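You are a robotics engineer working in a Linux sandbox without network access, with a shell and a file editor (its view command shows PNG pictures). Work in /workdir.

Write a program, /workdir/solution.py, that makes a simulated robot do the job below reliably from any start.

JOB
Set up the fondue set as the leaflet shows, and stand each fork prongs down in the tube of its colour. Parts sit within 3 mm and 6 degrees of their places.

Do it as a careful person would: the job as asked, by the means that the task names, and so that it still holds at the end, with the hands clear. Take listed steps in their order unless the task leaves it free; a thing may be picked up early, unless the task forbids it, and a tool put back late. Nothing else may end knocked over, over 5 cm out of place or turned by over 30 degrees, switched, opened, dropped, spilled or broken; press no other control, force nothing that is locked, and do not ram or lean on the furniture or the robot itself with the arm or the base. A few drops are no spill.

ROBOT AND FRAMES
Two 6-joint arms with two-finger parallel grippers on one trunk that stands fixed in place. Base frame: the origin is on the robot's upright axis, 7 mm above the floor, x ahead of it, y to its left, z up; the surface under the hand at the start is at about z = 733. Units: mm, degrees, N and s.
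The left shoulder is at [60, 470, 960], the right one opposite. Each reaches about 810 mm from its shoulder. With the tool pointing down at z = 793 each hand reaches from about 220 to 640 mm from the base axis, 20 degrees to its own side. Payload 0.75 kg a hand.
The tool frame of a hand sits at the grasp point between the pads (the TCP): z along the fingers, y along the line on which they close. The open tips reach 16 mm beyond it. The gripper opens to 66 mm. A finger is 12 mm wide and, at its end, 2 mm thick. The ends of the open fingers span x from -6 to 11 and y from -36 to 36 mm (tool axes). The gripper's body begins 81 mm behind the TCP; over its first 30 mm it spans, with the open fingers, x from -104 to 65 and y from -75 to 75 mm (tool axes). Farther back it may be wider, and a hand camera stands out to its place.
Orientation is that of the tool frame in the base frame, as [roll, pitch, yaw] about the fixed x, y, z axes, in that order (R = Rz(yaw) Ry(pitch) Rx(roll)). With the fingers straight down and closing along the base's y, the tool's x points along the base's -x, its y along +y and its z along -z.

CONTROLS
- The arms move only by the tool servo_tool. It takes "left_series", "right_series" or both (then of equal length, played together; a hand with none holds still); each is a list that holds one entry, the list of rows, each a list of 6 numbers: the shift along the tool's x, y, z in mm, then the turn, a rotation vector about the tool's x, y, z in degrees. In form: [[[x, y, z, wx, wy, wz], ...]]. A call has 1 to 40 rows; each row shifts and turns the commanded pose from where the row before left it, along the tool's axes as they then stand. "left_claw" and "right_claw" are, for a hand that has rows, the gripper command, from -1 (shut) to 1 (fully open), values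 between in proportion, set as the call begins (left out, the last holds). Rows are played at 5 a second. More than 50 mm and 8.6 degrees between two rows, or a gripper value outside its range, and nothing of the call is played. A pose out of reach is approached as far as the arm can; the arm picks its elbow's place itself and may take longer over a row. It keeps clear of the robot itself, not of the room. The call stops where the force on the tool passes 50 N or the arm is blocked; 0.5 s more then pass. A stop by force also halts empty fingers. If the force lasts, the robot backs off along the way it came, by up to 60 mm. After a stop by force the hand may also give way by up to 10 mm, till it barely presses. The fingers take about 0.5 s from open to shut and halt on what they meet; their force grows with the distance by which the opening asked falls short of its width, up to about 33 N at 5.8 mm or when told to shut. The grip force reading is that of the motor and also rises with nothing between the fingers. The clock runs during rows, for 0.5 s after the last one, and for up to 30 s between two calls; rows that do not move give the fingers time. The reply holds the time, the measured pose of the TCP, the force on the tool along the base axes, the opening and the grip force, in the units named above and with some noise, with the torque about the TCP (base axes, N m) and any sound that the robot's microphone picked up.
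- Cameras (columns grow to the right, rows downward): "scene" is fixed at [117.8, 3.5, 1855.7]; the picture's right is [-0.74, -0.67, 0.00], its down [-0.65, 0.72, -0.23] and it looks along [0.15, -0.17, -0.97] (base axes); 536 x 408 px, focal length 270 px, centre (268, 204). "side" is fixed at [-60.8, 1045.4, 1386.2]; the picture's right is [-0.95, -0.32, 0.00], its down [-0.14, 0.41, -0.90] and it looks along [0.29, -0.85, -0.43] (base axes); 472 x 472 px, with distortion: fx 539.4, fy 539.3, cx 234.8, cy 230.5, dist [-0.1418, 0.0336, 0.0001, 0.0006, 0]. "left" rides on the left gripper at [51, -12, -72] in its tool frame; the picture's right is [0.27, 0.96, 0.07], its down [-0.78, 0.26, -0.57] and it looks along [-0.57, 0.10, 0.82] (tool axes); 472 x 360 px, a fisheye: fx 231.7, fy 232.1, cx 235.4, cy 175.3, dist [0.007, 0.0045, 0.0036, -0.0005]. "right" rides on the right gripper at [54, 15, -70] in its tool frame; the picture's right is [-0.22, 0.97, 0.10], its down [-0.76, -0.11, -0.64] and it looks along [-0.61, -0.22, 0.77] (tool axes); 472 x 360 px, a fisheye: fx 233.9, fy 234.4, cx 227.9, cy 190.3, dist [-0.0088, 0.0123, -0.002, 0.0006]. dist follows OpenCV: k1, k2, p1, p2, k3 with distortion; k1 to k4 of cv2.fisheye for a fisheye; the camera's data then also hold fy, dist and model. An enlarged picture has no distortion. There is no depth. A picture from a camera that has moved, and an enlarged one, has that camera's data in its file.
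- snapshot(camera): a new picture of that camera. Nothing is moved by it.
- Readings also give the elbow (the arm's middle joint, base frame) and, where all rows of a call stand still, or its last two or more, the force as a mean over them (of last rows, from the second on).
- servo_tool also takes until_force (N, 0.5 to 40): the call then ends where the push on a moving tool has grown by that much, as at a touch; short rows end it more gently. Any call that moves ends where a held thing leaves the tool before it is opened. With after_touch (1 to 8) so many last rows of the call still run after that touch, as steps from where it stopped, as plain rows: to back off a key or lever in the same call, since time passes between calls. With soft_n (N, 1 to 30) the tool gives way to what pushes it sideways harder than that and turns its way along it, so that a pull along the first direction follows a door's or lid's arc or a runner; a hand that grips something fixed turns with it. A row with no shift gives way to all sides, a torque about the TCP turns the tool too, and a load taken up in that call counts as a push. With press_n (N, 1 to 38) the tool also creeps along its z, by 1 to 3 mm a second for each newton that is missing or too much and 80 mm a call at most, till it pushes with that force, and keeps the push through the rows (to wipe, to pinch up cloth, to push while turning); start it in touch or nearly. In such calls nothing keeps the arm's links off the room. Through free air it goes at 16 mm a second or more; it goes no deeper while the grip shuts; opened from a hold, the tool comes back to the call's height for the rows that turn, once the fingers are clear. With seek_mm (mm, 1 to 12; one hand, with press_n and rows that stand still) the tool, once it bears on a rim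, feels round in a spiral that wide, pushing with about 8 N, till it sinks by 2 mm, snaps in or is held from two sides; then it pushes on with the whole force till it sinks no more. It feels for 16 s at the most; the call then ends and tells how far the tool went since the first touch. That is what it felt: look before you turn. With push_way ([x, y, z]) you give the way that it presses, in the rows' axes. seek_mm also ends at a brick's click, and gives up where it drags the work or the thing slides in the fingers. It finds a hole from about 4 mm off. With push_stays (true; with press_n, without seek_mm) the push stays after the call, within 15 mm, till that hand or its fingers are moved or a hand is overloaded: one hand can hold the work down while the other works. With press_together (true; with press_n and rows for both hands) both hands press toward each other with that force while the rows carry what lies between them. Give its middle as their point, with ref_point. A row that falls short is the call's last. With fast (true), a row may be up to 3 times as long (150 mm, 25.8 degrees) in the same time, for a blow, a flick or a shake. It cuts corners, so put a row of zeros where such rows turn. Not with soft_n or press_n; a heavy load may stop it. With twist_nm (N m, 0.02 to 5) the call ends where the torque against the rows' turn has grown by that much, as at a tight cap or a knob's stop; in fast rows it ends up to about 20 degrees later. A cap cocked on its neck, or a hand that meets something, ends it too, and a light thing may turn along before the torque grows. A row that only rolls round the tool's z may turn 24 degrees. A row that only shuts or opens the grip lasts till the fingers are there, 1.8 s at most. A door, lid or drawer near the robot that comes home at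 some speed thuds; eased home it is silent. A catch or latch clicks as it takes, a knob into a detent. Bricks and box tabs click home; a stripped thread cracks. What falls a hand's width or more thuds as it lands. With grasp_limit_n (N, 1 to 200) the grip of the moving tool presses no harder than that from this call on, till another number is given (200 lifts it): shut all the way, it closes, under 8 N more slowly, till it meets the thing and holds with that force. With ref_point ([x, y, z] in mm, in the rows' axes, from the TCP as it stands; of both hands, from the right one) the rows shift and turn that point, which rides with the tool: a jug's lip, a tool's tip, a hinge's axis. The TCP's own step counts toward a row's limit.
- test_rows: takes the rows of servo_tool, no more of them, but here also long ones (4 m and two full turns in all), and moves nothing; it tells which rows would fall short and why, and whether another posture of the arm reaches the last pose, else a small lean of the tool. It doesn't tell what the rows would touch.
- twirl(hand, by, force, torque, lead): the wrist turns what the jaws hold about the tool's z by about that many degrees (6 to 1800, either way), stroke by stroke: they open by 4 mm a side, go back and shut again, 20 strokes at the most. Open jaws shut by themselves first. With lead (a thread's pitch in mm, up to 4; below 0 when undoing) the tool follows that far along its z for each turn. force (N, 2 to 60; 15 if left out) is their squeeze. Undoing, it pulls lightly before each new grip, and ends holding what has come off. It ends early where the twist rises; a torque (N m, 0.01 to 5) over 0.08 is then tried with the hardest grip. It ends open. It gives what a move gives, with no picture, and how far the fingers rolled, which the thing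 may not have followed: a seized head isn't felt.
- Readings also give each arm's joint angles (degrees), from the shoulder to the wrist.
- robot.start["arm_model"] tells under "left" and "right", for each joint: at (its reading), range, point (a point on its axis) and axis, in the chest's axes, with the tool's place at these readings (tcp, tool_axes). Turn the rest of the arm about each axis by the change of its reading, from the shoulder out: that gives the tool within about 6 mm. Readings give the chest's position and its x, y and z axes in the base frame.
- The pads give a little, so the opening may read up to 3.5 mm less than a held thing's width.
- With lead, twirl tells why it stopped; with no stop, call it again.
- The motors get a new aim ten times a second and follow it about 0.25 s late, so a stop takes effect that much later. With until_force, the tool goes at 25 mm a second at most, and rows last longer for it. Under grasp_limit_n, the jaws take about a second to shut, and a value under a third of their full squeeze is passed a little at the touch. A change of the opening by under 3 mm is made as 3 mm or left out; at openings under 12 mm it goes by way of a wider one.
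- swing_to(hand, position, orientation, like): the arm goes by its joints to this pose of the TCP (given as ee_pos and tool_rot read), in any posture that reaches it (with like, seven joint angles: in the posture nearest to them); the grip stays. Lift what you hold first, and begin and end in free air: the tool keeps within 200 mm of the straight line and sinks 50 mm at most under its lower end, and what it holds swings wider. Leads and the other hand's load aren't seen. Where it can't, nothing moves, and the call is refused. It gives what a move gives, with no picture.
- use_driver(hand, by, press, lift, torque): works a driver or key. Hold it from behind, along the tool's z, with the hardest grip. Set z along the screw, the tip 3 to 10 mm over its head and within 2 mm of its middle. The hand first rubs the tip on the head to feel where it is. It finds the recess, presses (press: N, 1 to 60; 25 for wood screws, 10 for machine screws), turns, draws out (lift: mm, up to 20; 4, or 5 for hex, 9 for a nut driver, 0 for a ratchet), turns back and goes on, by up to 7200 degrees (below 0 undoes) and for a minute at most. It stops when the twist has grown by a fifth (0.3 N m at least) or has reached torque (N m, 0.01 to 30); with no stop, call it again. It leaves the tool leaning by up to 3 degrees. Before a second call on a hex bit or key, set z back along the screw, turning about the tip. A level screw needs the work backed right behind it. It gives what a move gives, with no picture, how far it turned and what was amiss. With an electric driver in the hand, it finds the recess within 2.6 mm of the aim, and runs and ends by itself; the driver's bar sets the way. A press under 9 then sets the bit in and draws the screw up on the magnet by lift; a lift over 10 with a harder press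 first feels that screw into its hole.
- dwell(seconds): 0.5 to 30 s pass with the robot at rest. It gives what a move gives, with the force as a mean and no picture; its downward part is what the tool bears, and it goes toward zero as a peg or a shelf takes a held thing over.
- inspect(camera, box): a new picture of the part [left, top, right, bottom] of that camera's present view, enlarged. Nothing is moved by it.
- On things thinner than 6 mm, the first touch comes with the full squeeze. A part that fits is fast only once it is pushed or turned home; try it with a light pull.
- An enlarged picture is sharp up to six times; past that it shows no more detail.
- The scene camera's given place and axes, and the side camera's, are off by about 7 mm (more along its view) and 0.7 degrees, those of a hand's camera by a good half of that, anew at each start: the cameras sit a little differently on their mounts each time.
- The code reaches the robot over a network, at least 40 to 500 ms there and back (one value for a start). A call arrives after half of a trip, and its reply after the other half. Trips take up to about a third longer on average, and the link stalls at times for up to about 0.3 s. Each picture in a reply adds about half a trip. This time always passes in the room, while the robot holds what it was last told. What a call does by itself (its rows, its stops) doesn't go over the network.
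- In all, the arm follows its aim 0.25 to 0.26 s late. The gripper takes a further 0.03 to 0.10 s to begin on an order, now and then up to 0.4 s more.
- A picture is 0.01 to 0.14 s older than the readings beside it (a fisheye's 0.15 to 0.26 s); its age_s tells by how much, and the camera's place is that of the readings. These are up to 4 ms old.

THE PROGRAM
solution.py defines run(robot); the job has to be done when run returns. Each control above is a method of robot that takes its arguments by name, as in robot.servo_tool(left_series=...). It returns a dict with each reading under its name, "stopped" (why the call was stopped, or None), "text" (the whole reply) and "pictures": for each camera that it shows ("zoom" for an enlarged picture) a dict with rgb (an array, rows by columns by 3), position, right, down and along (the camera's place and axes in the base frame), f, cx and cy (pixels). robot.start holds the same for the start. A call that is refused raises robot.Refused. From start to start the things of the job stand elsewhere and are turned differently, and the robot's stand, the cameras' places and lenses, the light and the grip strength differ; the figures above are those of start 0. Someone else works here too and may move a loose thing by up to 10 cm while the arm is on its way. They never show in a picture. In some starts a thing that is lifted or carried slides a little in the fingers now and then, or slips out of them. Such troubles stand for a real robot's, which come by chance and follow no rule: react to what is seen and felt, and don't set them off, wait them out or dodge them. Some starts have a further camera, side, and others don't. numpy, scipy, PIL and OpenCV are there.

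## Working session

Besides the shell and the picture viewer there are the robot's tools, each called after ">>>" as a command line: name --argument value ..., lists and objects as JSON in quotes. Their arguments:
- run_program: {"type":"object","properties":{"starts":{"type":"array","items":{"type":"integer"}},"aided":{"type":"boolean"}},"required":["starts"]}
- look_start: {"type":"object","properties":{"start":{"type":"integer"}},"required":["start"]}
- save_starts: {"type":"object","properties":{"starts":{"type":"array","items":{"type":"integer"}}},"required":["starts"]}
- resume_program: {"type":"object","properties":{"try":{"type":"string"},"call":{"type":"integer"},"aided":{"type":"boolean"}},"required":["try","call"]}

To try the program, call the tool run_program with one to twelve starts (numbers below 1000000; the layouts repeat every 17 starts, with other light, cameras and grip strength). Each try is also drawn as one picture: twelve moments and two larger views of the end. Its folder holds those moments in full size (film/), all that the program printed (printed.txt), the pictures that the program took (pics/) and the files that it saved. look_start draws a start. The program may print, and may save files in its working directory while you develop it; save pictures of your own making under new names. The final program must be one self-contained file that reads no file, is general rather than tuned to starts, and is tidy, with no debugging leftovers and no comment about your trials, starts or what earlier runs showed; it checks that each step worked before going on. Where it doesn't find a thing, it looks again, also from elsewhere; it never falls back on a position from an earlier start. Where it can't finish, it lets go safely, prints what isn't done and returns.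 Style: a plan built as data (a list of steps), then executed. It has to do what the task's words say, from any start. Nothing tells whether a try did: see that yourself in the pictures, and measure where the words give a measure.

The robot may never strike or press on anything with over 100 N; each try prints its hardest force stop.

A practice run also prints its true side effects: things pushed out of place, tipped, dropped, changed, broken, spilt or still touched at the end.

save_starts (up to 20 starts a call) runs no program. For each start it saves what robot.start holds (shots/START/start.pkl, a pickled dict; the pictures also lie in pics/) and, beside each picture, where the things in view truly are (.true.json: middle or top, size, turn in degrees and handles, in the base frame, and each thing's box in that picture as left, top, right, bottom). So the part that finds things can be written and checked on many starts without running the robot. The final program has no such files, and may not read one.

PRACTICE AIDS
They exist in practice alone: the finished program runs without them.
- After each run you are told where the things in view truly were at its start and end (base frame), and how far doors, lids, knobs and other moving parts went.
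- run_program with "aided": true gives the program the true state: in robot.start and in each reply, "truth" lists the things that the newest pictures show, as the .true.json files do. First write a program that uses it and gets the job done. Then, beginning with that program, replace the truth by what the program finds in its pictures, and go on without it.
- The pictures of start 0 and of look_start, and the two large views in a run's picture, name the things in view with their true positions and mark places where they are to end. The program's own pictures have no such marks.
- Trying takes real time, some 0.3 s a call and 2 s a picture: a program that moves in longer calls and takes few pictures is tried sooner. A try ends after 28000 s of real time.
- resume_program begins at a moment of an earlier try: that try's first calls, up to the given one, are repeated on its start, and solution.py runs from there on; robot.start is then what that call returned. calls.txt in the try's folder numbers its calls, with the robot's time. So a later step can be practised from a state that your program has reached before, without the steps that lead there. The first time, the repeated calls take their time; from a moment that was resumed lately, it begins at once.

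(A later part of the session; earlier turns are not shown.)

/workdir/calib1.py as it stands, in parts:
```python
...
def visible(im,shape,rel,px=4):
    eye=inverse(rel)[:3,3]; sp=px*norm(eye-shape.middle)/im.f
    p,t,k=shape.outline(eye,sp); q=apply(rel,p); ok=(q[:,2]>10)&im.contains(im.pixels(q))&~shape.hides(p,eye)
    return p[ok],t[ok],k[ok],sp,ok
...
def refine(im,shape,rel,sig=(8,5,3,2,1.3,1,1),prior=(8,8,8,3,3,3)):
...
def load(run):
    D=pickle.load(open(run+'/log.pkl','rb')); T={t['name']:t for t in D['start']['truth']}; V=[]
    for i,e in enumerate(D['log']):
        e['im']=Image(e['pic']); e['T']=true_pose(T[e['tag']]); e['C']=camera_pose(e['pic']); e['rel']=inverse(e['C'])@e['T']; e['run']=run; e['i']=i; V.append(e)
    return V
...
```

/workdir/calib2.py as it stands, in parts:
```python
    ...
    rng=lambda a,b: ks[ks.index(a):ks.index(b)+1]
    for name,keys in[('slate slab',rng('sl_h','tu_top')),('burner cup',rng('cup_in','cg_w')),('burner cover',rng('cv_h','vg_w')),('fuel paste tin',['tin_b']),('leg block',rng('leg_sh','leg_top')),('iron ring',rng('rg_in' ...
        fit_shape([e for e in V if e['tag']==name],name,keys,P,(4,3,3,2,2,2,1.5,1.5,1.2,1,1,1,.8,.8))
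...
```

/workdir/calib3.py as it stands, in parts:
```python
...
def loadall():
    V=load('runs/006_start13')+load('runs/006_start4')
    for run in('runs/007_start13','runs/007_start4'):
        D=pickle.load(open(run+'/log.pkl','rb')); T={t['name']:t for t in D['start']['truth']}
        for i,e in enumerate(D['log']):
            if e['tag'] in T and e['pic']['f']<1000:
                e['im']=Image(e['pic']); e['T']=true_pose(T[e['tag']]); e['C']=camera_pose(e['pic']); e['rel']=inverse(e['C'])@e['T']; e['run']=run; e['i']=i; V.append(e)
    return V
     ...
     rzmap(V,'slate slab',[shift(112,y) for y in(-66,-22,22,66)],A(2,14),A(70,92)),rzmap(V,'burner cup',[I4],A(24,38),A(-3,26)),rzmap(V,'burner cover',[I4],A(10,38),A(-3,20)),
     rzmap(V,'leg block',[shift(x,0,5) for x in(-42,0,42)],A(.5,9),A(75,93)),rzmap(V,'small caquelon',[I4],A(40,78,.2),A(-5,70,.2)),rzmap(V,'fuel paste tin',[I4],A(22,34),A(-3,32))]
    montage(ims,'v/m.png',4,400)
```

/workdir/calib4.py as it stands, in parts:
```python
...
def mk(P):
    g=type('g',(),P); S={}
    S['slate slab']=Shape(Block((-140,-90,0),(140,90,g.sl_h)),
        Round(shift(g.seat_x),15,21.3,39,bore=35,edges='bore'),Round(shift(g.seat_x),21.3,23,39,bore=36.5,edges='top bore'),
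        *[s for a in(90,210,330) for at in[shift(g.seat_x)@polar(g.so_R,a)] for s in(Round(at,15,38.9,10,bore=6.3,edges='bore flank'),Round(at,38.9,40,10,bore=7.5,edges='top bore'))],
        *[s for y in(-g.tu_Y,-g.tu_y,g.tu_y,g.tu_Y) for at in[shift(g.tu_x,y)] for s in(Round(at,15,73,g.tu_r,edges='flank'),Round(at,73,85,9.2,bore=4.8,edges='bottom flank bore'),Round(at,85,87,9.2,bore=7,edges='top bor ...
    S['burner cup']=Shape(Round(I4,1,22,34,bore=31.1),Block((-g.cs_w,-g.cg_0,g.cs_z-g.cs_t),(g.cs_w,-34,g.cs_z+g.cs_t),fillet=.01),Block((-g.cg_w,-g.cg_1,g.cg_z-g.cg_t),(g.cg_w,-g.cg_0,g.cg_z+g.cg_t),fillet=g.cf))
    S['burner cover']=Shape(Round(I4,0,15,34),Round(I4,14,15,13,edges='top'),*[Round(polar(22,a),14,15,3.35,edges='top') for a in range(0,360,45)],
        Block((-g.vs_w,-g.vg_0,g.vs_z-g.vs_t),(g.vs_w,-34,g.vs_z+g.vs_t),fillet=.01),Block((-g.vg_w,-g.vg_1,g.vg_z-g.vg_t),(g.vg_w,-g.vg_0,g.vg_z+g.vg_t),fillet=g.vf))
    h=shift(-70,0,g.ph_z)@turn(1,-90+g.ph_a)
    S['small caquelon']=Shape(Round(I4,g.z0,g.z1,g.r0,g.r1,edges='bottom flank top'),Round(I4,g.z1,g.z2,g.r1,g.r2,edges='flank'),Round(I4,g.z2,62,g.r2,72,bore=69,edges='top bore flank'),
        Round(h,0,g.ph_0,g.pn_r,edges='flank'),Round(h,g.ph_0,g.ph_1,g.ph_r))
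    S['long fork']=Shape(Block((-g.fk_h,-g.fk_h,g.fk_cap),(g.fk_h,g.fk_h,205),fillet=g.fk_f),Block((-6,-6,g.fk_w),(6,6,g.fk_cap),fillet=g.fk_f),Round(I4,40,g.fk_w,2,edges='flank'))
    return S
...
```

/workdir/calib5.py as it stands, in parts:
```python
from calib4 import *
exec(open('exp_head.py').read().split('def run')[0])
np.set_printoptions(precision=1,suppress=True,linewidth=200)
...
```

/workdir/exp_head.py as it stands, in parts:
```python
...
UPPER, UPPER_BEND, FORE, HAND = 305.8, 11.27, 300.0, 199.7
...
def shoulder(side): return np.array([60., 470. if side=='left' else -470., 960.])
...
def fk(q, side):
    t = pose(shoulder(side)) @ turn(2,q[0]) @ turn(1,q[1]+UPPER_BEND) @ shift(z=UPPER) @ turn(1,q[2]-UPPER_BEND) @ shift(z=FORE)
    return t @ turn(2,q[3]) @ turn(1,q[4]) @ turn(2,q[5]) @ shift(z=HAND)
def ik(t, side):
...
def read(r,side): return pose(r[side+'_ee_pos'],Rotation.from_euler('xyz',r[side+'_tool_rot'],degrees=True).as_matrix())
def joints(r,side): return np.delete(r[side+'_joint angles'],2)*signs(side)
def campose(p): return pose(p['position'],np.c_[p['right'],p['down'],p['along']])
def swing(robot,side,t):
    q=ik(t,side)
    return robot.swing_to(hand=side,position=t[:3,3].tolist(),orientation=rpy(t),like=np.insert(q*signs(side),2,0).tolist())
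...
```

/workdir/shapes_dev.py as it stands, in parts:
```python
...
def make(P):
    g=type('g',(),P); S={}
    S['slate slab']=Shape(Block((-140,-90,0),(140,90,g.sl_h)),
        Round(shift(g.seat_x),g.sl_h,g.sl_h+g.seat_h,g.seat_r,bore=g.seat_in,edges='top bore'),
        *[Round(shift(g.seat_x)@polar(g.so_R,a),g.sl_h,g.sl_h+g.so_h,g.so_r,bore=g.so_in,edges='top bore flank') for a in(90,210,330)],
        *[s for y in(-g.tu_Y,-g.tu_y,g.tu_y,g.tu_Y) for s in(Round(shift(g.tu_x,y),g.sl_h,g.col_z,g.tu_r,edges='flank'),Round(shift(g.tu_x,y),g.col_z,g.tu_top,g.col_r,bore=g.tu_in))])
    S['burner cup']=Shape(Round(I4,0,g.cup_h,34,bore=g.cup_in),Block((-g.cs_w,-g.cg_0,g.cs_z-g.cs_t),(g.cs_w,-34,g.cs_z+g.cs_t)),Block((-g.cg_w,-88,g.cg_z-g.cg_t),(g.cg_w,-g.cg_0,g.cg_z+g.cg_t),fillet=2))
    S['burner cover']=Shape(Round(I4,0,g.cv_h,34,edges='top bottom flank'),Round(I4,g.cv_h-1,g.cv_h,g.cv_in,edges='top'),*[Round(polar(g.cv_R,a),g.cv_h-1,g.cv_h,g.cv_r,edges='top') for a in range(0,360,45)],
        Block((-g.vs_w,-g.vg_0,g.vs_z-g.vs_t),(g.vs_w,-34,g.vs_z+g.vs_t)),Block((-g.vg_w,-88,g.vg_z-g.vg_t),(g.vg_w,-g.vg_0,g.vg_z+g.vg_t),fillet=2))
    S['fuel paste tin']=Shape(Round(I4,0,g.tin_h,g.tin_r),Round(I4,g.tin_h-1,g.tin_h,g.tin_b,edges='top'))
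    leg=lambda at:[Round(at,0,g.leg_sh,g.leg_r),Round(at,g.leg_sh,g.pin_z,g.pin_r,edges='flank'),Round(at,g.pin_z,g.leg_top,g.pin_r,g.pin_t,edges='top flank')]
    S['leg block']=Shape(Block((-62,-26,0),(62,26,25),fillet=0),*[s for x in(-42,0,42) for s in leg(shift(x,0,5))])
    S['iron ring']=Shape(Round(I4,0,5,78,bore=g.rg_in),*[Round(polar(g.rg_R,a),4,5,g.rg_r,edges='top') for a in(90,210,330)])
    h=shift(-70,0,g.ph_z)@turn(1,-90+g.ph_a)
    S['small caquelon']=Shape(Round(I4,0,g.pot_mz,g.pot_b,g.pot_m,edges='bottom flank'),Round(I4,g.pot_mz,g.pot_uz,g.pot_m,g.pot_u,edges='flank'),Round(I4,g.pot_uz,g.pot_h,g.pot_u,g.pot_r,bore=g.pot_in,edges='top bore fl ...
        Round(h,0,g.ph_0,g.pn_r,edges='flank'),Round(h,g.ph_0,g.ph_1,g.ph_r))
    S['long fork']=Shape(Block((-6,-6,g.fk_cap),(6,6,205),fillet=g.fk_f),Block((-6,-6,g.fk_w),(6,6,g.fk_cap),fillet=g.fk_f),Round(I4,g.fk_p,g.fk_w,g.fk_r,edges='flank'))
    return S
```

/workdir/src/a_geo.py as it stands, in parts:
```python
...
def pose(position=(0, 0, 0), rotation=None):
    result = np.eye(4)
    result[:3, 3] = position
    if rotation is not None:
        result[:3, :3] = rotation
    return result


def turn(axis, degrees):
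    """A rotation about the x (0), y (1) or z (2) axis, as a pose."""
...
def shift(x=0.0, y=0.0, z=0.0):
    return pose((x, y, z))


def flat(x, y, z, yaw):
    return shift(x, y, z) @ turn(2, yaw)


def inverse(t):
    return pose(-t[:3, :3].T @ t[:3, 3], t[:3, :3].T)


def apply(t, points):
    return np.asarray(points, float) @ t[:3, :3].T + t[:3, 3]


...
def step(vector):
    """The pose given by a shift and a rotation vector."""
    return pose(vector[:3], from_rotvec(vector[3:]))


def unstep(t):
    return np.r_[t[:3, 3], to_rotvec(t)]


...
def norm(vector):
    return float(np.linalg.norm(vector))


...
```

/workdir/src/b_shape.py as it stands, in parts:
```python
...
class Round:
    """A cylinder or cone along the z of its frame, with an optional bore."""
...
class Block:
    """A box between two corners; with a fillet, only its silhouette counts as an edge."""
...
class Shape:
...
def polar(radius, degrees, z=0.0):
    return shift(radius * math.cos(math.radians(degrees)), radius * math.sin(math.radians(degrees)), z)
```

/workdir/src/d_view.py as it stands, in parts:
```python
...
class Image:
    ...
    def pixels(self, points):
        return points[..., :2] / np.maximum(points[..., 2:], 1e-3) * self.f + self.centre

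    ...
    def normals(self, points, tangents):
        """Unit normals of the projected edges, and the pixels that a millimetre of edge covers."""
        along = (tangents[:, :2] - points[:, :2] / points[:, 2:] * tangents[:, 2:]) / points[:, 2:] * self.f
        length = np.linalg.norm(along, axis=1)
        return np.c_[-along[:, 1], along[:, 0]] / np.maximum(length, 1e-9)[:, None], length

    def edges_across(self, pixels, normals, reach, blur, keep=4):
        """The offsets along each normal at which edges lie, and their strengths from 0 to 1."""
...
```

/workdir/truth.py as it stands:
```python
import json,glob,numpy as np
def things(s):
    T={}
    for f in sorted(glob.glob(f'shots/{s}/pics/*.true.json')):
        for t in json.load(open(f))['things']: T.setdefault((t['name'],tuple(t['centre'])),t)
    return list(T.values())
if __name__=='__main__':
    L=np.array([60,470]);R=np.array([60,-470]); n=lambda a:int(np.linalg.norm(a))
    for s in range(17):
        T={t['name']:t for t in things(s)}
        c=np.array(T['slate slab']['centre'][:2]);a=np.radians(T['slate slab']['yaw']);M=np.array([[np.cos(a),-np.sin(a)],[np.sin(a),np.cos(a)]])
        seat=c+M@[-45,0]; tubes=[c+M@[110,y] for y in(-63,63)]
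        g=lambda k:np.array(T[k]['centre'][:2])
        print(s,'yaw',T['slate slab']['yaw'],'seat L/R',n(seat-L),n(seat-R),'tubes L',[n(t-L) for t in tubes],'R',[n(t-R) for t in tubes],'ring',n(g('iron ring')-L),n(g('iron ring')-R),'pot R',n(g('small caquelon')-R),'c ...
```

```bash
cd /workdir && cat > calib6.py <<'E'
from calib4 import *
exec(open('exp_head.py').read().split('def run')[0])
np.set_printoptions(precision=2,suppress=True,linewidth=200)
V=loadall(); PP,RS=pickle.load(open('v/Q.pkl','rb'))
S=make(P0); S.update(mk(PP))
leg=lambda at:[Round(at,0,80,6),Round(at,80,87,3.4,edges='flank'),Round(at,87,89,3.4,1.3,edges='top flank')]
S['leg block']=Shape(Block((-62,-26,0),(62,26,25)),*[s for x in(-42,0,42) for s in leg(shift(x,0,5))])
S['iron ring']=Shape(Round(I4,0,5,78,bore=50),*[Round(polar(66,a),4,5,4,edges='top') for a in(90,210,330)])
def info(im,shape,rel,s=1.):
    p,t,k,sp,_=visible(im,shape,rel); q=apply(rel,p); n,l=im.normals(q,t@rel[:3,:3].T); w0=np.minimum(1,l*sp/4)
    d,st=im.edges_across(im.pixels(q),n,3.5,.8)
    g=np.c_[n,-(n*q[:,:2]).sum(1)/q[:,2]]*im.f/q[:,2:]@rel[:3,:3]; J=np.c_[g,np.radians(np.cross(p,g))]
    w=st*np.exp(-.5*(d/s)**2); w=(w/(w.sum(1,keepdims=True)+.15)*w0[:,None]).sum(1)
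    cnt=np.bincount(k,w); w=w/(0.25+cnt[k]*0.25**2)
    return J.T@(J*w[:,None])
out=[]
for e,(r,s) in zip(V,RS):
    if e['camera']=='scene' or s<.45 or e['tag']=='long fork': continue
    r,s=refine(e['im'],S[e['tag']],r,(2,1.5,1,1,.8,.8))
    out.append(dict(start=e['run'].split('start')[1],side=e['camera'],tag=e['tag'],rel=r,score=s,H=info(e['im'],S[e['tag']],r),tool=read(e['read'],e['camera']),q=joints(e['read'],e['camera']),cmd=e['read']['cmd'],C=e['C'],T=e['T'],run=e['run'][5:8],i=e['i']))
pickle.dump(out,open('v/obs.pkl','wb')); print(len(out))
E
python3 calib6.py
cat > calib7.py <<'E'
import pickle,sys
for f in('src/a_geo.py',): exec(open(f).read())
exec(open('exp_head.py').read().split('def run')[0])
from scipy.optimize import least_squares
np.set_printoptions(precision=2,suppress=True,linewidth=200)
O=pickle.load(open('v/obs.pkl','rb'))
def frames(q,side):
    a=pose(shoulder(side))@turn(2,q[0]); b=a@turn(1,q[1]+UPPER_BEND); c=b@shift(z=UPPER)@turn(1,q[2]-UPPER_BEND); d=c@shift(z=FORE)@turn(2,q[3]); e=d@turn(1,q[4]); f=e@turn(2,q[5])
    return [a,b,c,d,e,f],[2,1,1,2,1,2]
def grav(q,side):
    F,ax=frames(q,side); m=[(1,apply(F[1],[0,0,200]),.8),(2,apply(F[2],[0,0,150]),.6),(5,apply(F[5],[-10,0,75]),.8)]
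    return np.array([sum(np.cross(p-F[j][:3,3],[0,0,-9.81*k])@F[j][:3,ax[j]]/1000 for l,p,k in m if l>=j) for j in range(6)])
def fit(st,side,sig,show=False,tags=None):
    E=[o for o in O if o['start']==st and o['side']==side and (tags is None or o['tag'] in tags)]
    names=sorted({o['tag'] for o in E})
    for o in E:
        o['g']=grav(o['q'],side); o['W']=np.linalg.cholesky(np.linalg.inv(np.linalg.inv(o['H']+np.eye(6)*1e-3)+np.diag([.3]*3+[.1]*3)**2)).T
        o['mount']=inverse(o['tool'])@o['C']; o['fix']=inverse(fk(o['q'],side))@o['tool']; o['lag']=ik(o['cmd'],side)-o['q'] if ik(o['cmd'],side) is not None else np.zeros(6)
    keys=list(sig); sg=np.concatenate([np.array(sig[k],float) for k in keys]+[np.tile([.4,.4,.4,.5],len(names))]); 
    def parts(x):
        x=x*sg; P={}; i=0
        for k in keys: P[k]=x[i:i+len(sig[k])]; i+=len(sig[k])
        P['obj']=dict(zip(names,x[i:].reshape(-1,4))); return P
    def toolof(P,o):
        q=o['q']+P['dq']+P.get('comp',0)*o['g']+P.get('gain',0)*(o['q']-[0,10,80,0,60,0])/100+P.get('sgn',0)*np.tanh(o['g']/.03)+P.get('lag',0)*o['lag']
        sh=pose(shoulder(side))
        return sh@step(P.get('base',np.zeros(6)))@inverse(sh)@fk(q,side)@o['fix']
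    def errs(P):
        r=[]
        for o in E:
            cam=toolof(P,o)@o['mount']@step(P['cam']); d=P['obj'][o['tag']]
            r.append(unstep(inverse(o['rel'])@inverse(cam)@o['T']@flat(*d)))
        return np.array(r)
    def res(x):
        r=errs(parts(x)); w=np.array([o['W']@a for o,a in zip(E,r)])
        return np.r_[(w/(1+(w**2).sum(1,keepdims=True)/60)**.25).ravel(),x]
    s=least_squares(res,np.zeros(len(sg))); P=parts(s.x); r=errs(P); sd=parts(np.sqrt(np.diag(np.linalg.inv(s.jac.T@s.jac))))
    sl=np.array([o['tag']=='slate slab' for o in E])
    print(st,side,len(E),'cost %.0f'%(2*s.cost),'slab rms',np.sqrt((r[sl]**2).mean(0)),'other',np.sqrt((r[~sl]**2).mean(0))[:3])
    if show:
        for k in keys: print('   ',k,P[k],'+-',sd[k])
    if show>1:
        for o,a in zip(E,r): print(o['run'],o['tag'][:8],np.round(o['q']).astype(int),a,o['lag'])
base=dict(dq=[3]*6,cam=[4]*3+[.5]*3)
if __name__=='__main__':
  for name,ex in[('plain',{}),('base shift',dict(base=[15]*3+[1e-3]*3)),('base',dict(base=[15]*3+[1]*3)),('comp',dict(base=[15]*3+[1e-3]*3,comp=[1]*6)),('gain',dict(base=[15]*3+[1e-3]*3,gain=[2]*6)),('sgn',dict(base=[15]*3+[1e-3]*3,sgn=[1]*6)),('lag',dict(base=[15]*3+[1e-3]*3,lag=[1]*6))]:
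    print(name)
    for st in('13','4'):
        for side in('right','left'): fit(st,side,{**base,**ex})
E
time python3 calib7.py
```

```text
129
plain
13 right 46 cost 2422 slab rms [0.79 0.46 0.68 0.16 0.16 0.07] other [2.24 2.62 1.83]
13 left 18 cost 77 slab rms [0.5  0.32 0.21 0.1  0.15 0.08] other [0.27 0.17 0.18]
4 right 47 cost 2508 slab rms [0.73 0.85 0.69 0.16 0.14 0.1 ] other [2.31 2.35 1.84]
4 left 18 cost 78 slab rms [0.38 0.36 0.29 0.09 0.1  0.08] other [0.13 0.21 0.31]
base shift
13 right 46 cost 1180 slab rms [0.5  0.33 0.37 0.11 0.09 0.1 ] other [1.19 2.08 1.5 ]
13 left 18 cost 45 slab rms [0.47 0.25 0.19 0.06 0.12 0.07] other [0.23 0.13 0.12]
4 right 47 cost 1275 slab rms [0.37 0.46 0.51 0.16 0.07 0.06] other [1.9  1.98 1.64]
4 left 18 cost 60 slab rms [0.21 0.3  0.31 0.1  0.11 0.08] other [0.15 0.16 0.19]
base
13 right 46 cost 1039 slab rms [0.45 0.33 0.45 0.07 0.09 0.09] other [1.16 2.02 1.28]
13 left 18 cost 42 slab rms [0.47 0.25 0.2  0.06 0.1  0.07] other [0.21 0.13 0.11]
4 right 47 cost 1182 slab rms [0.4  0.49 0.48 0.12 0.09 0.06] other [1.89 1.96 1.47]
4 left 18 cost 39 slab rms [0.26 0.32 0.23 0.07 0.08 0.08] other [0.16 0.11 0.13]
comp
13 right 46 cost 1168 slab rms [0.54 0.31 0.33 0.11 0.08 0.09] other [1.18 2.04 1.52]
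13 left 18 cost 40 slab rms [0.37 0.28 0.23 0.05 0.12 0.08] other [0.19 0.13 0.11]
4 right 47 cost 1234 slab rms [0.41 0.43 0.46 0.14 0.09 0.05] other [1.9  1.91 1.64]
4 left 18 cost 56 slab rms [0.26 0.27 0.26 0.09 0.11 0.08] other [0.16 0.15 0.19]
gain
13 right 46 cost 1142 slab rms [0.54 0.4  0.32 0.11 0.09 0.08] other [1.13 1.91 1.48]
13 left 18 cost 40 slab rms [0.43 0.27 0.17 0.06 0.11 0.08] other [0.19 0.12 0.11]
4 right 47 cost 1237 slab rms [0.34 0.39 0.43 0.15 0.08 0.04] other [1.94 1.91 1.68]
4 left 18 cost 57 slab rms [0.24 0.3  0.25 0.1  0.11 0.07] other [0.15 0.16 0.19]
sgn
13 right 46 cost 1170 slab rms [0.51 0.34 0.35 0.11 0.08 0.09] other [1.18 2.04 1.49]
13 left 18 cost 43 slab rms [0.43 0.27 0.21 0.05 0.12 0.08] other [0.22 0.11 0.12]
4 right 47 cost 1261 slab rms [0.4  0.41 0.51 0.15 0.08 0.05] other [1.91 1.96 1.65]
4 left 18 cost 58 slab rms [0.23 0.3  0.28 0.09 0.1  0.08] other [0.17 0.16 0.19]
lag
13 right 46 cost 1160 slab rms [0.51 0.35 0.32 0.11 0.09 0.08] other [1.18 2.01 1.48]
13 left 18 cost 39 slab rms [0.45 0.24 0.12 0.05 0.12 0.06] other [0.21 0.09 0.09]
4 right 47 cost 1242 slab rms [0.4  0.42 0.45 0.16 0.09 0.05] other [1.89 1.89 1.64]
4 left 18 cost 57 slab rms [0.22 0.28 0.29 0.1  0.11 0.08] other [0.15 0.15 0.17]
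real	0m55.010s
user	1m16.808s
sys	0m0.044s
```

```bash
cd /workdir && cat > /tmp/c.py <<'E'
import sys; sys.path.insert(0,'/workdir')
from calib7 import *
sig={**base,**dict(base=[15]*3+[1e-3]*3)}
fit('13','right',sig,2)
T=('slate slab','burner cup','burner cover','iron ring','fuel paste tin','leg block')
for ex in(dict(base=[15]*3+[1e-3]*3),dict(base=[15]*3+[1]*3),dict(base=[15]*3+[1e-3]*3,comp=[1]*6),dict(base=[15]*3+[1e-3]*3,gain=[2]*6)):
  for st in('13','4'):
    for side in('right','left'): fit(st,side,{**base,**ex},1,T)
E
python3 /tmp/c.py | cut -c1-150
```

```text
13 right 46 cost 1180 slab rms [0.5  0.33 0.37 0.11 0.09 0.1 ] other [1.19 2.08 1.5 ]
    dq [-0.46 -0.18  0.05  3.16  2.76 -0.78] +- [0.06 0.04 0.04 0.01 0.02 0.49]
    cam [ 0.24 -2.34 -6.88  0.66  0.01  0.15] +- [0.52 0.21 0.15 0.03 0.3  0.38]
    base [11.82 -4.8  -0.53  0.    0.    0.  ] +- [0.34 0.49 0.41 0.   0.   0.  ]
006 slate sl [ 41  35  58 -10  77  59] [-0.13  0.09  0.56 -0.06 -0.09  0.03] [ 0.22 -0.27 -0.73 -0.26 -0.22  0.41]
006 slate sl [ 53  19 106 -49  41  74] [-0.12  0.32  0.1  -0.07  0.04 -0.05] [ 0.19 -2.41  0.24 -0.68 -0.31  0.44]
006 slate sl [ 13  12 112  45  37 -69] [0.66 0.09 0.3  0.   0.07 0.05] [-0.3  -2.27  0.11  0.71 -0.02 -0.59]
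006 slate sl [ 13  19 111  64  35 -91] [ 0.42  0.35 -0.37  0.1   0.03  0.05] [-0.21 -0.18 -0.64  0.57  0.08 -0.71]
006 slate sl [ 65  47  54 -42  85 109] [-0.55 -0.1  -0.03 -0.1  -0.11 -0.19] [ 0.22 -0.29 -0.77 -0.69  0.25  0.42]
006 slate sl [ 59  40  74 -44  68  83] [-0.36 -0.28 -0.32 -0.1  -0.09 -0.05] [-0.18 -2.96  0.09 -0.31 -0.24 -0.41]
006 slate sl [  3  20 114  68  46 -96] [ 1.28  0.05 -0.62  0.04  0.03  0.04] [-0.26 -2.2   0.09  0.67  0.17 -0.52]
006 slate sl [35 48 35 -3 91 33] [ 0.92 -0.45  0.44 -0.27 -0.12  0.12] [ 0.29 -0.45 -0.65 -0.24  0.05  0.37]
006 slate sl [ 56  31  88 -44  55  99] [-0.34 -0.31 -0.17 -0.11 -0.05 -0.05] [ 0.28 -2.71  0.08 -0.41 -0.18  0.19]
006 slate sl [39 32 64 -7 73 37] [-0.04  0.14  0.2  -0.09  0.01  0.08] [-0.26 -0.42 -0.57  0.23 -0.16 -0.29]
006 slate sl [ 19  15 119  67  23 -77] [ 0.41 -0.19  0.28  0.04  0.06  0.06] [ 0.01 -2.43  0.21  0.15 -0.49 -0.13]
006 slate sl [ 60  18 107 -56  49  80] [-0.24  0.23  0.69 -0.06  0.02 -0.09] [ 0.13 -0.23 -0.61 -0.51  0.16  0.42]
006 slate sl [ 44  47  30 -12  98  50] [ 0.67 -0.03  0.27 -0.07 -0.12  0.07] [-0.27 -0.41 -0.75  0.02  0.09 -0.06]
006 slate sl [ 48  16 108 -42  35  46] [ 0.08  0.46 -0.1  -0.07  0.07 -0.05] [ 0.26 -2.49  0.4  -0.73 -0.32  0.47]
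006 slate sl [38 30 72 -9 64 12] [-0.14  0.44  0.31 -0.08  0.03  0.1 ] [-0.23 -0.48 -0.5   0.04 -0.25 -0.14]
006 slate sl [ 67  47  67 -52  80  93] [-0.73 -0.9   0.08 -0.11 -0.09 -0.21] [ 0.14 -0.54 -0.35 -0.72  0.02  0.63]
006 burner c [ 44  36  71   0  73 -81] [-0.29 -0.26  0.25 -0.4  -0.18  0.  ] [ 0.33 -0.37 -0.5  -0.06 -0.13 -0.08]
006 burner c [ 38  28  89  11  57 -63] [-0.03 -0.17  0.11 -0.36 -0.01 -0.09] [-0.15 -2.71  0.13  0.29 -0.24  0.27]
006 burner c [ 46  42  62  -4  82 -48] [-0.79 -0.09  0.38 -0.48  0.58 -0.04] [ 0.24 -0.26 -0.78 -0.17  0.36  0.44]
006 fuel pas [ 31  19 103   6  67  61] [ 0.14 -0.03  1.1  -0.64 -1.08 -4.96] [-0.22 -2.33  0.1   0.26 -0.14  0.49]
006 fuel pas [ 27  16 106  10  64  42] [-0.24  0.22  1.25  0.25  0.54 -1.71] [-0.24 -2.26  0.14  0.09 -0.11 -0.01]
006 fuel pas [ 35  20 100   0  67  -3] [ 0.35  0.14  1.06  1.07 -0.07  1.55] [ 0.21 -0.35 -0.48 -0.04  0.01 -0.4 ]
006 leg bloc [ 14   5 113   0  65  -5] [-0.16 -0.3   0.09 -0.11  0.16 -0.05] [-0.09 -1.98  0.07 -0.02 -0.15  0.09]
006 leg bloc [ -2  -1 131  23  44 -60] [-0.17 -0.01  0.05  0.06  0.18  0.  ] [-0.18 -1.88  0.2   0.44 -0.2  -0.3 ]
006 leg bloc [ 12  -8 130   3  50   4] [-0.4  -0.07  0.19 -0.12  0.18  0.01] [ 0.13 -1.85 -0.55 -0.17 -0.12  0.38]
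006 small ca [ -7  14  90   6  68 -33] [ 2.02  0.57 -4.26  0.16 -0.19 -0.05] [-0.17 -0.28 -0.56  0.18 -0.05 -0.12]
006 small ca [ -37   35   90   49   77 -102] [ 2.51  5.28 -1.34  0.12 -0.13 -0.18] [-0.18 -0.28 -0.55  0.55  0.4  -0.18]
006 small ca [ -12   29   79   16   72 -105] [-0.06  2.76 -3.03  0.15 -0.09 -0.03] [ 0.23 -2.62 -0.79  0.01  0.01 -0.09]
006 small ca [ -4   7 105   3  55  -7] [ 2.34 -0.84 -3.47  0.06  0.1  -0.07] [ 0.18 -2.23  0.01 -0.16 -0.18  0.54]
007 slate sl [ 31  44  68  13  39 -12] [ 0.25  0.28 -0.24  0.08  0.13  0.12] [ 0.15 -0.32 -0.01  0.36 -0.3  -0.33]
007 slate sl [ 47  56  43 -29  70  79] [-0.37 -0.1  -0.55 -0.1   0.09 -0.01] [ 0.13 -0.67  0.56 -0.36 -0.51  0.67]
007 slate sl [ 42  47  63 -20  46  29] [-0.18  0.03 -0.41 -0.08  0.06 -0.03] [-0.2  -0.38 -0.1   0.07 -0.22 -0.12]
007 slate sl [ 50  54  54 -41  62  73] [-0.49 -0.21 -0.35 -0.06  0.04 -0.16] [ 0.15 -0.67  0.64 -0.65 -0.65  0.64]
007 slate sl [ 21  18 107  18  22  -3] [ 0.24 -0.38  0.12 -0.01 -0.05  0.08] [-0.03 -0.26  0.19 -0.14 -0.62  0.08]
007 slate sl [ 51  29 102 -70  57 102] [-0.1  -0.23  0.49 -0.17  0.13 -0.09] [ 0.18 -0.21  0.26 -0.72 -0.13  0.66]
007 slate sl [ 48  41  69 -42  79  94] [-0.46 -0.43  0.4  -0.28  0.18 -0.11] [-0.18 -0.46  0.17 -0.33 -0.28  0.28]
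007 burner c [  28   24  116   71   33 -117] [ 0.17 -0.06 -0.26 -0.32  0.12  0.06] [-0.12 -0.1   0.06  0.   -0.04 -0.03]
007 burner c [  21   33   97   53   59 -131] [-0.16  0.34 -0.06 -0.31  0.12  0.06] [-0.08 -0.31  0.16  0.42 -0.15 -0.04]
007 burner c [ 62  62  43 -28 103 158] [ 0.82 -0.71  0.06 -0.18 -0.25 -0.1 ] [ 0.16 -0.47  0.35 -0.07 -0.28  0.22]
007 fuel pas [ 58  11 145 -99  34 126] [-1.   -0.39  0.44  0.27  0.23 -4.74] [ 0.15 -0.1   0.13  0.14 -0.08 -0.22]
007 leg bloc [ -16   29  104   44   81 -134] [-0.05 -0.53 -0.24  0.09  0.36 -0.03] [-0.11 -0.03 -0.01  0.17  0.17 -0.15]
007 leg bloc [ -14    8  121   42   65 -143] [0.5  0.01 0.05 0.03 0.28 0.05] [ 0.2  -0.14  0.05  0.24 -0.08 -0.01]
007 small ca [ 30  48  67 -45  92 113] [-1.68 -4.08 -0.14  0.07  0.04 -0.25] [ 0.19 -0.28  0.07 -0.34 -0.    0.22]
007 small ca [ 26  46  58 -35  97  99] [-2.47 -4.17 -1.79  0.39  0.11 -0.14] [-0.04 -0.4   0.23 -0.2  -0.13  0.31]
007 small ca [ 24  22 103 -45  58  96] [ 0.38 -3.34 -1.23  0.22  0.22 -0.28] [-0.   -0.18  0.13 -0.54 -0.11  0.46]
007 small ca [ -31   31   99   57   65 -116] [ 2.12  4.06 -1.03  0.09 -0.13 -0.15] [-0.07 -0.27 -0.01  0.34 -0.07 -0.05]
13 right 38 cost 263 slab rms [0.36 0.26 0.35 0.12 0.09 0.07] other [0.35 0.28 0.36]
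    dq [-0.88 -0.14 -0.05  3.15  2.83 -0.78] +- [0.09 0.05 0.04 0.01 0.02 0.49]
    cam [ 0.13 -1.8  -7.8   0.68  0.04  0.13] +- [0.52 0.22 0.15 0.03 0.3  0.38]
    base [ 9.32 -1.99 -0.3   0.    0.   -0.  ] +- [0.48 0.61 0.43 0.   0.   0.  ]
13 left 18 cost 45 slab rms [0.47 0.25 0.19 0.06 0.12 0.07] other [0.23 0.13 0.12]
    dq [ 0.09 -0.23  0.14 -0.19 -0.8   0.79] +- [0.09 0.13 0.13 0.02 0.03 0.5 ]
    cam [ 1.73  0.86  1.38 -0.4  -0.03 -0.06] +- [0.47 0.36 0.3  0.05 0.32 0.38]
    base [-2.83 -0.14 -1.15 -0.    0.   -0.  ] +- [0.85 0.82 0.96 0.   0.   0.  ]
4 right 39 cost 278 slab rms [0.31 0.37 0.44 0.16 0.07 0.07] other [0.52 0.39 0.32]
    dq [-1.01 -0.05  0.04  3.23 -2.66 -4.8 ] +- [0.08 0.04 0.03 0.01 0.02 0.49]
    cam [-2.39  2.32 -2.49 -0.01  0.13 -0.06] +- [0.47 0.2  0.15 0.04 0.28 0.4 ]
    base [-9.11 -1.74  0.51  0.    0.   -0.  ] +- [0.35 0.48 0.38 0.   0.   0.  ]
4 left 18 cost 60 slab rms [0.21 0.3  0.31 0.1  0.11 0.08] other [0.15 0.16 0.19]
    dq [-1.01 -0.05  0.08  3.11  0.03  1.76] +- [0.09 0.12 0.12 0.03 0.03 0.5 ]
    cam [ 2.62  0.7   0.89 -0.01  0.04  0.07] +- [0.52 0.32 0.27 0.05 0.3  0.39]
    base [ 0.86 -1.83 -1.29 -0.    0.   -0.  ] +- [0.88 0.74 0.83 0.   0.   0.  ]
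13 right 38 cost 206 slab rms [0.31 0.25 0.39 0.06 0.09 0.06] other [0.26 0.27 0.35]
    dq [-0.79 -0.05 -0.11  3.09  2.81 -0.85] +- [0.95 0.09 0.04 0.02 0.02 0.49]
    cam [ 0.44 -2.23 -7.65  0.63 -0.04  0.04] +- [0.52 0.25 0.15 0.04 0.3  0.38]
    base [ 9.5  -2.77  0.2   0.23  0.11 -0.09] +- [0.5  0.62 0.45 0.05 0.07 0.95]
13 left 18 cost 42 slab rms [0.47 0.25 0.2  0.06 0.1  0.07] other [0.21 0.13 0.11]
    dq [ 0.09 -0.21  0.09 -0.17 -0.8   0.87] +- [0.95 0.21 0.14 0.02 0.04 0.5 ]
    cam [ 1.74  0.74  1.5  -0.42 -0.03 -0.06] +- [0.47 0.4  0.31 0.07 0.32 0.38]
    base [-2.85  0.1  -0.68 -0.04  0.09  0.01] +- [0.88 0.84 1.01 0.1  0.11 0.95]
4 right 39 cost 239 slab rms [0.3  0.39 0.42 0.12 0.08 0.07] other [0.5  0.33 0.31]
    dq [-0.91 -0.17  0.05  3.19 -2.65 -4.86] +- [0.95 0.07 0.04 0.01 0.02 0.49]
    cam [-2.26  2.09 -2.38 -0.07  0.08 -0.08] +- [0.47 0.22 0.15 0.05 0.28 0.4 ]
    base [-8.71 -2.07  0.77  0.09  0.2  -0.1 ] +- [0.36 0.49 0.39 0.03 0.05 0.95]
4 left 18 cost 39 slab rms [0.26 0.32 0.23 0.07 0.08 0.08] other [0.16 0.11 0.13]
    dq [-0.91 -0.75  0.27  3.14  0.07  1.87] +- [0.95 0.21 0.12 0.03 0.03 0.5 ]
    cam [ 2.74 -0.01  1.09 -0.16  0.01  0.05] +- [0.53 0.37 0.28 0.06 0.3  0.39]
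    base [ 1.63 -2.51 -0.52  0.41  0.47 -0.1 ] +- [0.9  0.76 0.86 0.13 0.1  0.95]
13 right 38 cost 256 slab rms [0.36 0.24 0.33 0.11 0.08 0.07] other [0.31 0.24 0.36]
    dq [-0.88 -0.26  0.09  3.14  2.83 -0.76] +- [0.09 0.12 0.09 0.01 0.03 0.49]
    cam [ 0.08 -1.85 -7.78  0.67  0.04  0.12] +- [0.52 0.29 0.21 0.04 0.3  0.38]
    base [ 9.53 -1.87 -0.34  0.    0.    0.  ] +- [0.51 0.62 0.61 0.   0.   0.  ]
    comp [ 0.    0.01 -0.03  0.09  0.02 -0.4 ] +- [1.   0.01 0.03 0.1  0.09 0.86]
13 left 18 cost 40 slab rms [0.37 0.28 0.23 0.05 0.12 0.08] other [0.19 0.13 0.11]
    dq [ 0.1  -0.14 -0.04 -0.19 -0.82  0.8 ] +- [0.09 0.32 0.22 0.02 0.05 0.5 ]
    cam [ 1.73  0.77  1.33 -0.42 -0.03 -0.07] +- [0.47 0.54 0.38 0.09 0.32 0.38]
    base [-2.73 -0.3  -0.93 -0.    0.    0.  ] +- [0.91 0.85 1.41 0.   0.   0.  ]
    comp [-0.   -0.01  0.07  0.08 -0.15 -0.1 ] +- [1.   0.02 0.06 0.2  0.15 0.94]
4 right 39 cost 253 slab rms [0.33 0.36 0.41 0.15 0.08 0.05] other [0.48 0.36 0.32]
    dq [-1.01  0.04  0.05  3.23 -2.68 -4.82] +- [0.08 0.1  0.07 0.01 0.03 0.49]
    cam [-2.44  1.67 -2.06 -0.11  0.13 -0.03] +- [0.47 0.27 0.22 0.05 0.28 0.4 ]
    base [-8.87 -1.77  1.59  0.    0.   -0.  ] +- [0.37 0.49 0.54 0.   0.   0.  ]
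    comp [ 0.   -0.01 -0.    0.38  0.14  0.06] +- [1.   0.01 0.03 0.1  0.09 0.9 ]
4 left 18 cost 56 slab rms [0.26 0.27 0.26 0.09 0.11 0.08] other [0.16 0.15 0.19]
    dq [-0.99 -0.13 -0.11  3.11 -0.    1.82] +- [0.09 0.28 0.22 0.03 0.05 0.5 ]
    cam [ 2.74  0.45  1.   -0.07  0.01  0.02] +- [0.53 0.48 0.39 0.08 0.3  0.39]
    base [ 1.04 -2.35 -1.06 -0.    0.   -0.  ] +- [0.91 0.81 1.31 0.   0.   0.  ]
    comp [-0.   -0.    0.11  0.2  -0.02 -0.25] +- [1.   0.02 0.07 0.17 0.16 0.93]
13 right 38 cost 247 slab rms [0.3  0.28 0.3  0.11 0.08 0.07] other [0.36 0.26 0.33]
    dq [-0.92 -0.32  0.06  3.14  2.88 -0.76] +- [0.09 0.1  0.09 0.01 0.04 0.49]
    cam [ 0.05 -1.87 -7.76  0.67  0.07  0.13] +- [0.52 0.3  0.22 0.04 0.3  0.38]
    base [10.1  -1.67 -0.64  0.    0.    0.  ] +- [0.56 0.64 0.64 0.   0.   0.  ]
    gain [ 0.16  0.25  0.1  -0.1   0.15  0.04] +- [0.09 0.11 0.08 0.06 0.07 0.04]
13 left 18 cost 40 slab rms [0.43 0.27 0.17 0.06 0.11 0.08] other [0.19 0.12 0.11]
    dq [ 0.09 -0.18  0.2  -0.2  -0.83  0.78] +- [0.11 0.34 0.27 0.02 0.08 0.5 ]
    cam [ 1.71  0.51  1.41 -0.47 -0.03 -0.07] +- [0.47 0.58 0.43 0.07 0.32 0.38]
    base [-2.6  -0.32 -0.8  -0.    0.    0.  ] +- [1.08 1.03 1.92 0.   0.   0.  ]
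    gain [-0.03 -0.34 -0.23 -0.19 -0.09 -0.05] +- [0.16 0.27 0.17 0.1  0.19 0.06]
4 right 39 cost 239 slab rms [0.27 0.32 0.37 0.16 0.08 0.04] other [0.43 0.39 0.34]
    dq [-1.05 -0.15 -0.04  3.23 -2.55 -4.79] +- [0.08 0.08 0.08 0.01 0.04 0.49]
    cam [-2.37  1.94 -2.08 -0.03  0.11 -0.05] +- [0.47 0.28 0.22 0.05 0.28 0.4 ]
    base [-8.65 -1.74  0.47  0.    0.   -0.  ] +- [0.42 0.5  0.54 0.   0.   0.  ]
    gain [ 0.19  0.33  0.23 -0.2   0.14 -0.03] +- [0.08 0.11 0.07 0.06 0.07 0.03]
4 left 18 cost 57 slab rms [0.24 0.3  0.25 0.1  0.11 0.07] other [0.15 0.16 0.19]
    dq [-0.95 -0.2   0.28  3.11  0.01  1.81] +- [0.13 0.31 0.25 0.03 0.08 0.5 ]
    cam [ 2.73  0.25  1.15 -0.07  0.02  0.03] +- [0.54 0.53 0.41 0.07 0.3  0.39]
    base [ 1.25 -2.44 -1.22 -0.    0.   -0.  ] +- [1.01 1.02 1.76 0.   0.   0.  ]
    gain [ 0.12 -0.08 -0.17 -0.16 -0.12  0.01] +- [0.17 0.27 0.19 0.11 0.16 0.07]
```

```bash
cd /workdir && python3 - <<'E'
import truth,numpy as np,collections
X=collections.defaultdict(list)
for s in range(17):
    T=truth.things(s)
    for t in T: X[t['name']].append(t['centre']+t['size'])
    job=[t for t in T if t['name'] in('small caquelon','leg block','iron ring','long fork','slate slab','burner cup','burner cover','fuel paste tin')]
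    o=[]
    for t in T:
        if t['name'] in('pear','pepper mill') or t['name'] not in X or len(t['name'])<0:
            d=min((np.linalg.norm(np.subtract(t['centre'],j['centre'])[:2]),j['name'][:9]) for j in job); o.append((t['name'][:6],t['centre'][:2],int(d[0]),d[1]))
    print(s,o)
for k,v in X.items(): print(k,len(v),np.min(v,0),np.max(v,0))
E
cat > exp2.py <<'E'
def tiles(robot, sc):
    eye=campose(sc); h,w=sc['rgb'].shape[:2]
    grid=np.array([[x,y,735] for x in range(130,821,30) for y in range(-740,601,30)],float)
    d=apply(inverse(eye),grid); u=d[:,:2]/d[:,2:]*sc['f']+[sc['cx'],sc['cy']]
    u=u[((u>0)&(u<[w,h])).all(1)]
    size=np.array([w,h])*max(1/5.5,sc['f']/np.median(d[:,2]))
    lo,hi=u.min(0),u.max(0); n=np.ceil((hi-lo-0.06*size)/(0.94*size)).astype(int); out=[]
    for x in np.linspace(lo[0],hi[0]-size[0],n[0]):
        for y in np.linspace(lo[1],hi[1]-size[1],n[1]):
            c=np.array([x,y])
            if ((u>c+.03*size)&(u<c+.97*size)).all(1).any(): out.append(robot.inspect(camera='scene',box=[*c.tolist(),*(c+size).tolist()])['pictures']['zoom'])
    return out
def run(robot):
    st=robot.start; log=[]; rng=np.random.default_rng(int(st['left_ee_pos'][0]*10)); cmd={}
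    for side,s in(('left',1),('right',-1)):
        t=flat(230,s*680,1080,s*50)@turn(1,180); swing(robot,side,t); cmd[side]=ik(t,side)
    T=tiles(robot,st['pictures']['scene'])
    def go(goal,tag,rest=0):
        rows={}; n=max(int(np.abs(goal[s]-cmd[s]).max()/3)+1 for s in goal)
        for s in goal:
            P=[fk(cmd[s]+(goal[s]-cmd[s])*k/n,s) for k in range(n+1)]
            rows[s+'_series']=[[unstep(inverse(a)@b).tolist() for a,b in zip(P,P[1:])]+[[0]*6]*rest]; cmd[s]=goal[s].copy()
        r=robot.servo_tool(**rows)
        log.append(dict(tag=tag,cmd={s:cmd[s].copy() for s in cmd},r={k:v for k,v in r.items() if k not in('pictures','text')}))
    for k in range(4):
        base={}
        for side,s in(('left',1),('right',-1)):
            while 1:
                t=shift(*shoulder(side))@turn(2,-s*rng.uniform(-10,15))@shift(rng.uniform(280,560),0,rng.uniform(-30,30))@turn(2,rng.uniform(-50,50))@turn(1,180-rng.uniform(0,45))
                q=ik(t,side)
                if q is not None and q[4]>25 and q[2]>35 and np.abs(q-cmd[side]).max()<110: break
            base[side]=q
        go(base,'far'); go(base,'rest')
        d={s:rng.choice([-1,1],6) for s in base}
        go({s:cmd[s]+2.9*d[s] for s in base},'big'); go({s:cmd[s]+2*d[s] for s in base},'big')
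        for i in range(8): go({s:cmd[s]+[.03,.06,.1,.2][k]*d[s] for s in base},'on')
        for i in range(14): go({s:cmd[s]-np.array([.07,.25,.12,.15,.1,.15])*d[s] for s in base},'back')
        go({s:cmd[s]-2*d[s] for s in base},'big'); go(cmd,'rest',5)
    pickle.dump(dict(start=dict(st),tiles=T,log=log),open('log.pkl','wb'))
    print(len(T),T[0]['f'])
E
cat src/a_geo.py > solution.py; sed '/^def run/,$d' exp_head.py >> solution.py; cat exp2.py >> solution.py
```

```text
0 []
1 []
2 []
3 []
4 []
5 []
6 []
7 []
8 []
9 []
10 []
11 []
12 []
13 []
14 []
15 []
16 []
slate slab 17 [ 468. -206.  774.  280.  180.   87.] [634. -30. 783. 280. 180.  87.]
burner cup 17 [ 236. -226.  742.   68.  122.   22.] [604. 144. 751.  68. 122.  22.]
fuel paste tin 17 [ 240. -350.  745.   59.   59.   28.] [ 451. -102.  754.   59.   59.   28.]
burner cover 17 [274. -43. 738.  68. 122.  15.] [443.  98. 747.  68. 122.  15.]
stove leg 51 [ 221. -542.  780.   12.   12.   89.] [ 473. -265.  789.   12.   12.   89.]
iron ring 17 [460.  72. 745. 156. 156.   5.] [656. 290. 754. 156. 156.   5.]
small caquelon 17 [ 485. -586.  764.  227.  144.   67.] [ 716. -301.  773.  227.  144.   67.]
long fork 68 [216.  99. 737.  12.  12. 205.] [534. 370. 746.  12.  12. 205.]
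wooden rest 14 [464.  72. 737.  80. 150.  12.] [644. 286. 746.  80. 150.  12.]
leg block 17 [ 243. -509.  743.  124.   52.   25.] [ 468. -307.  752.  124.   52.   25.]
leaflet 2 [ 758. -291.  864.  420.  193.  265.] [805. -66. 866. 420. 193. 265.]
```

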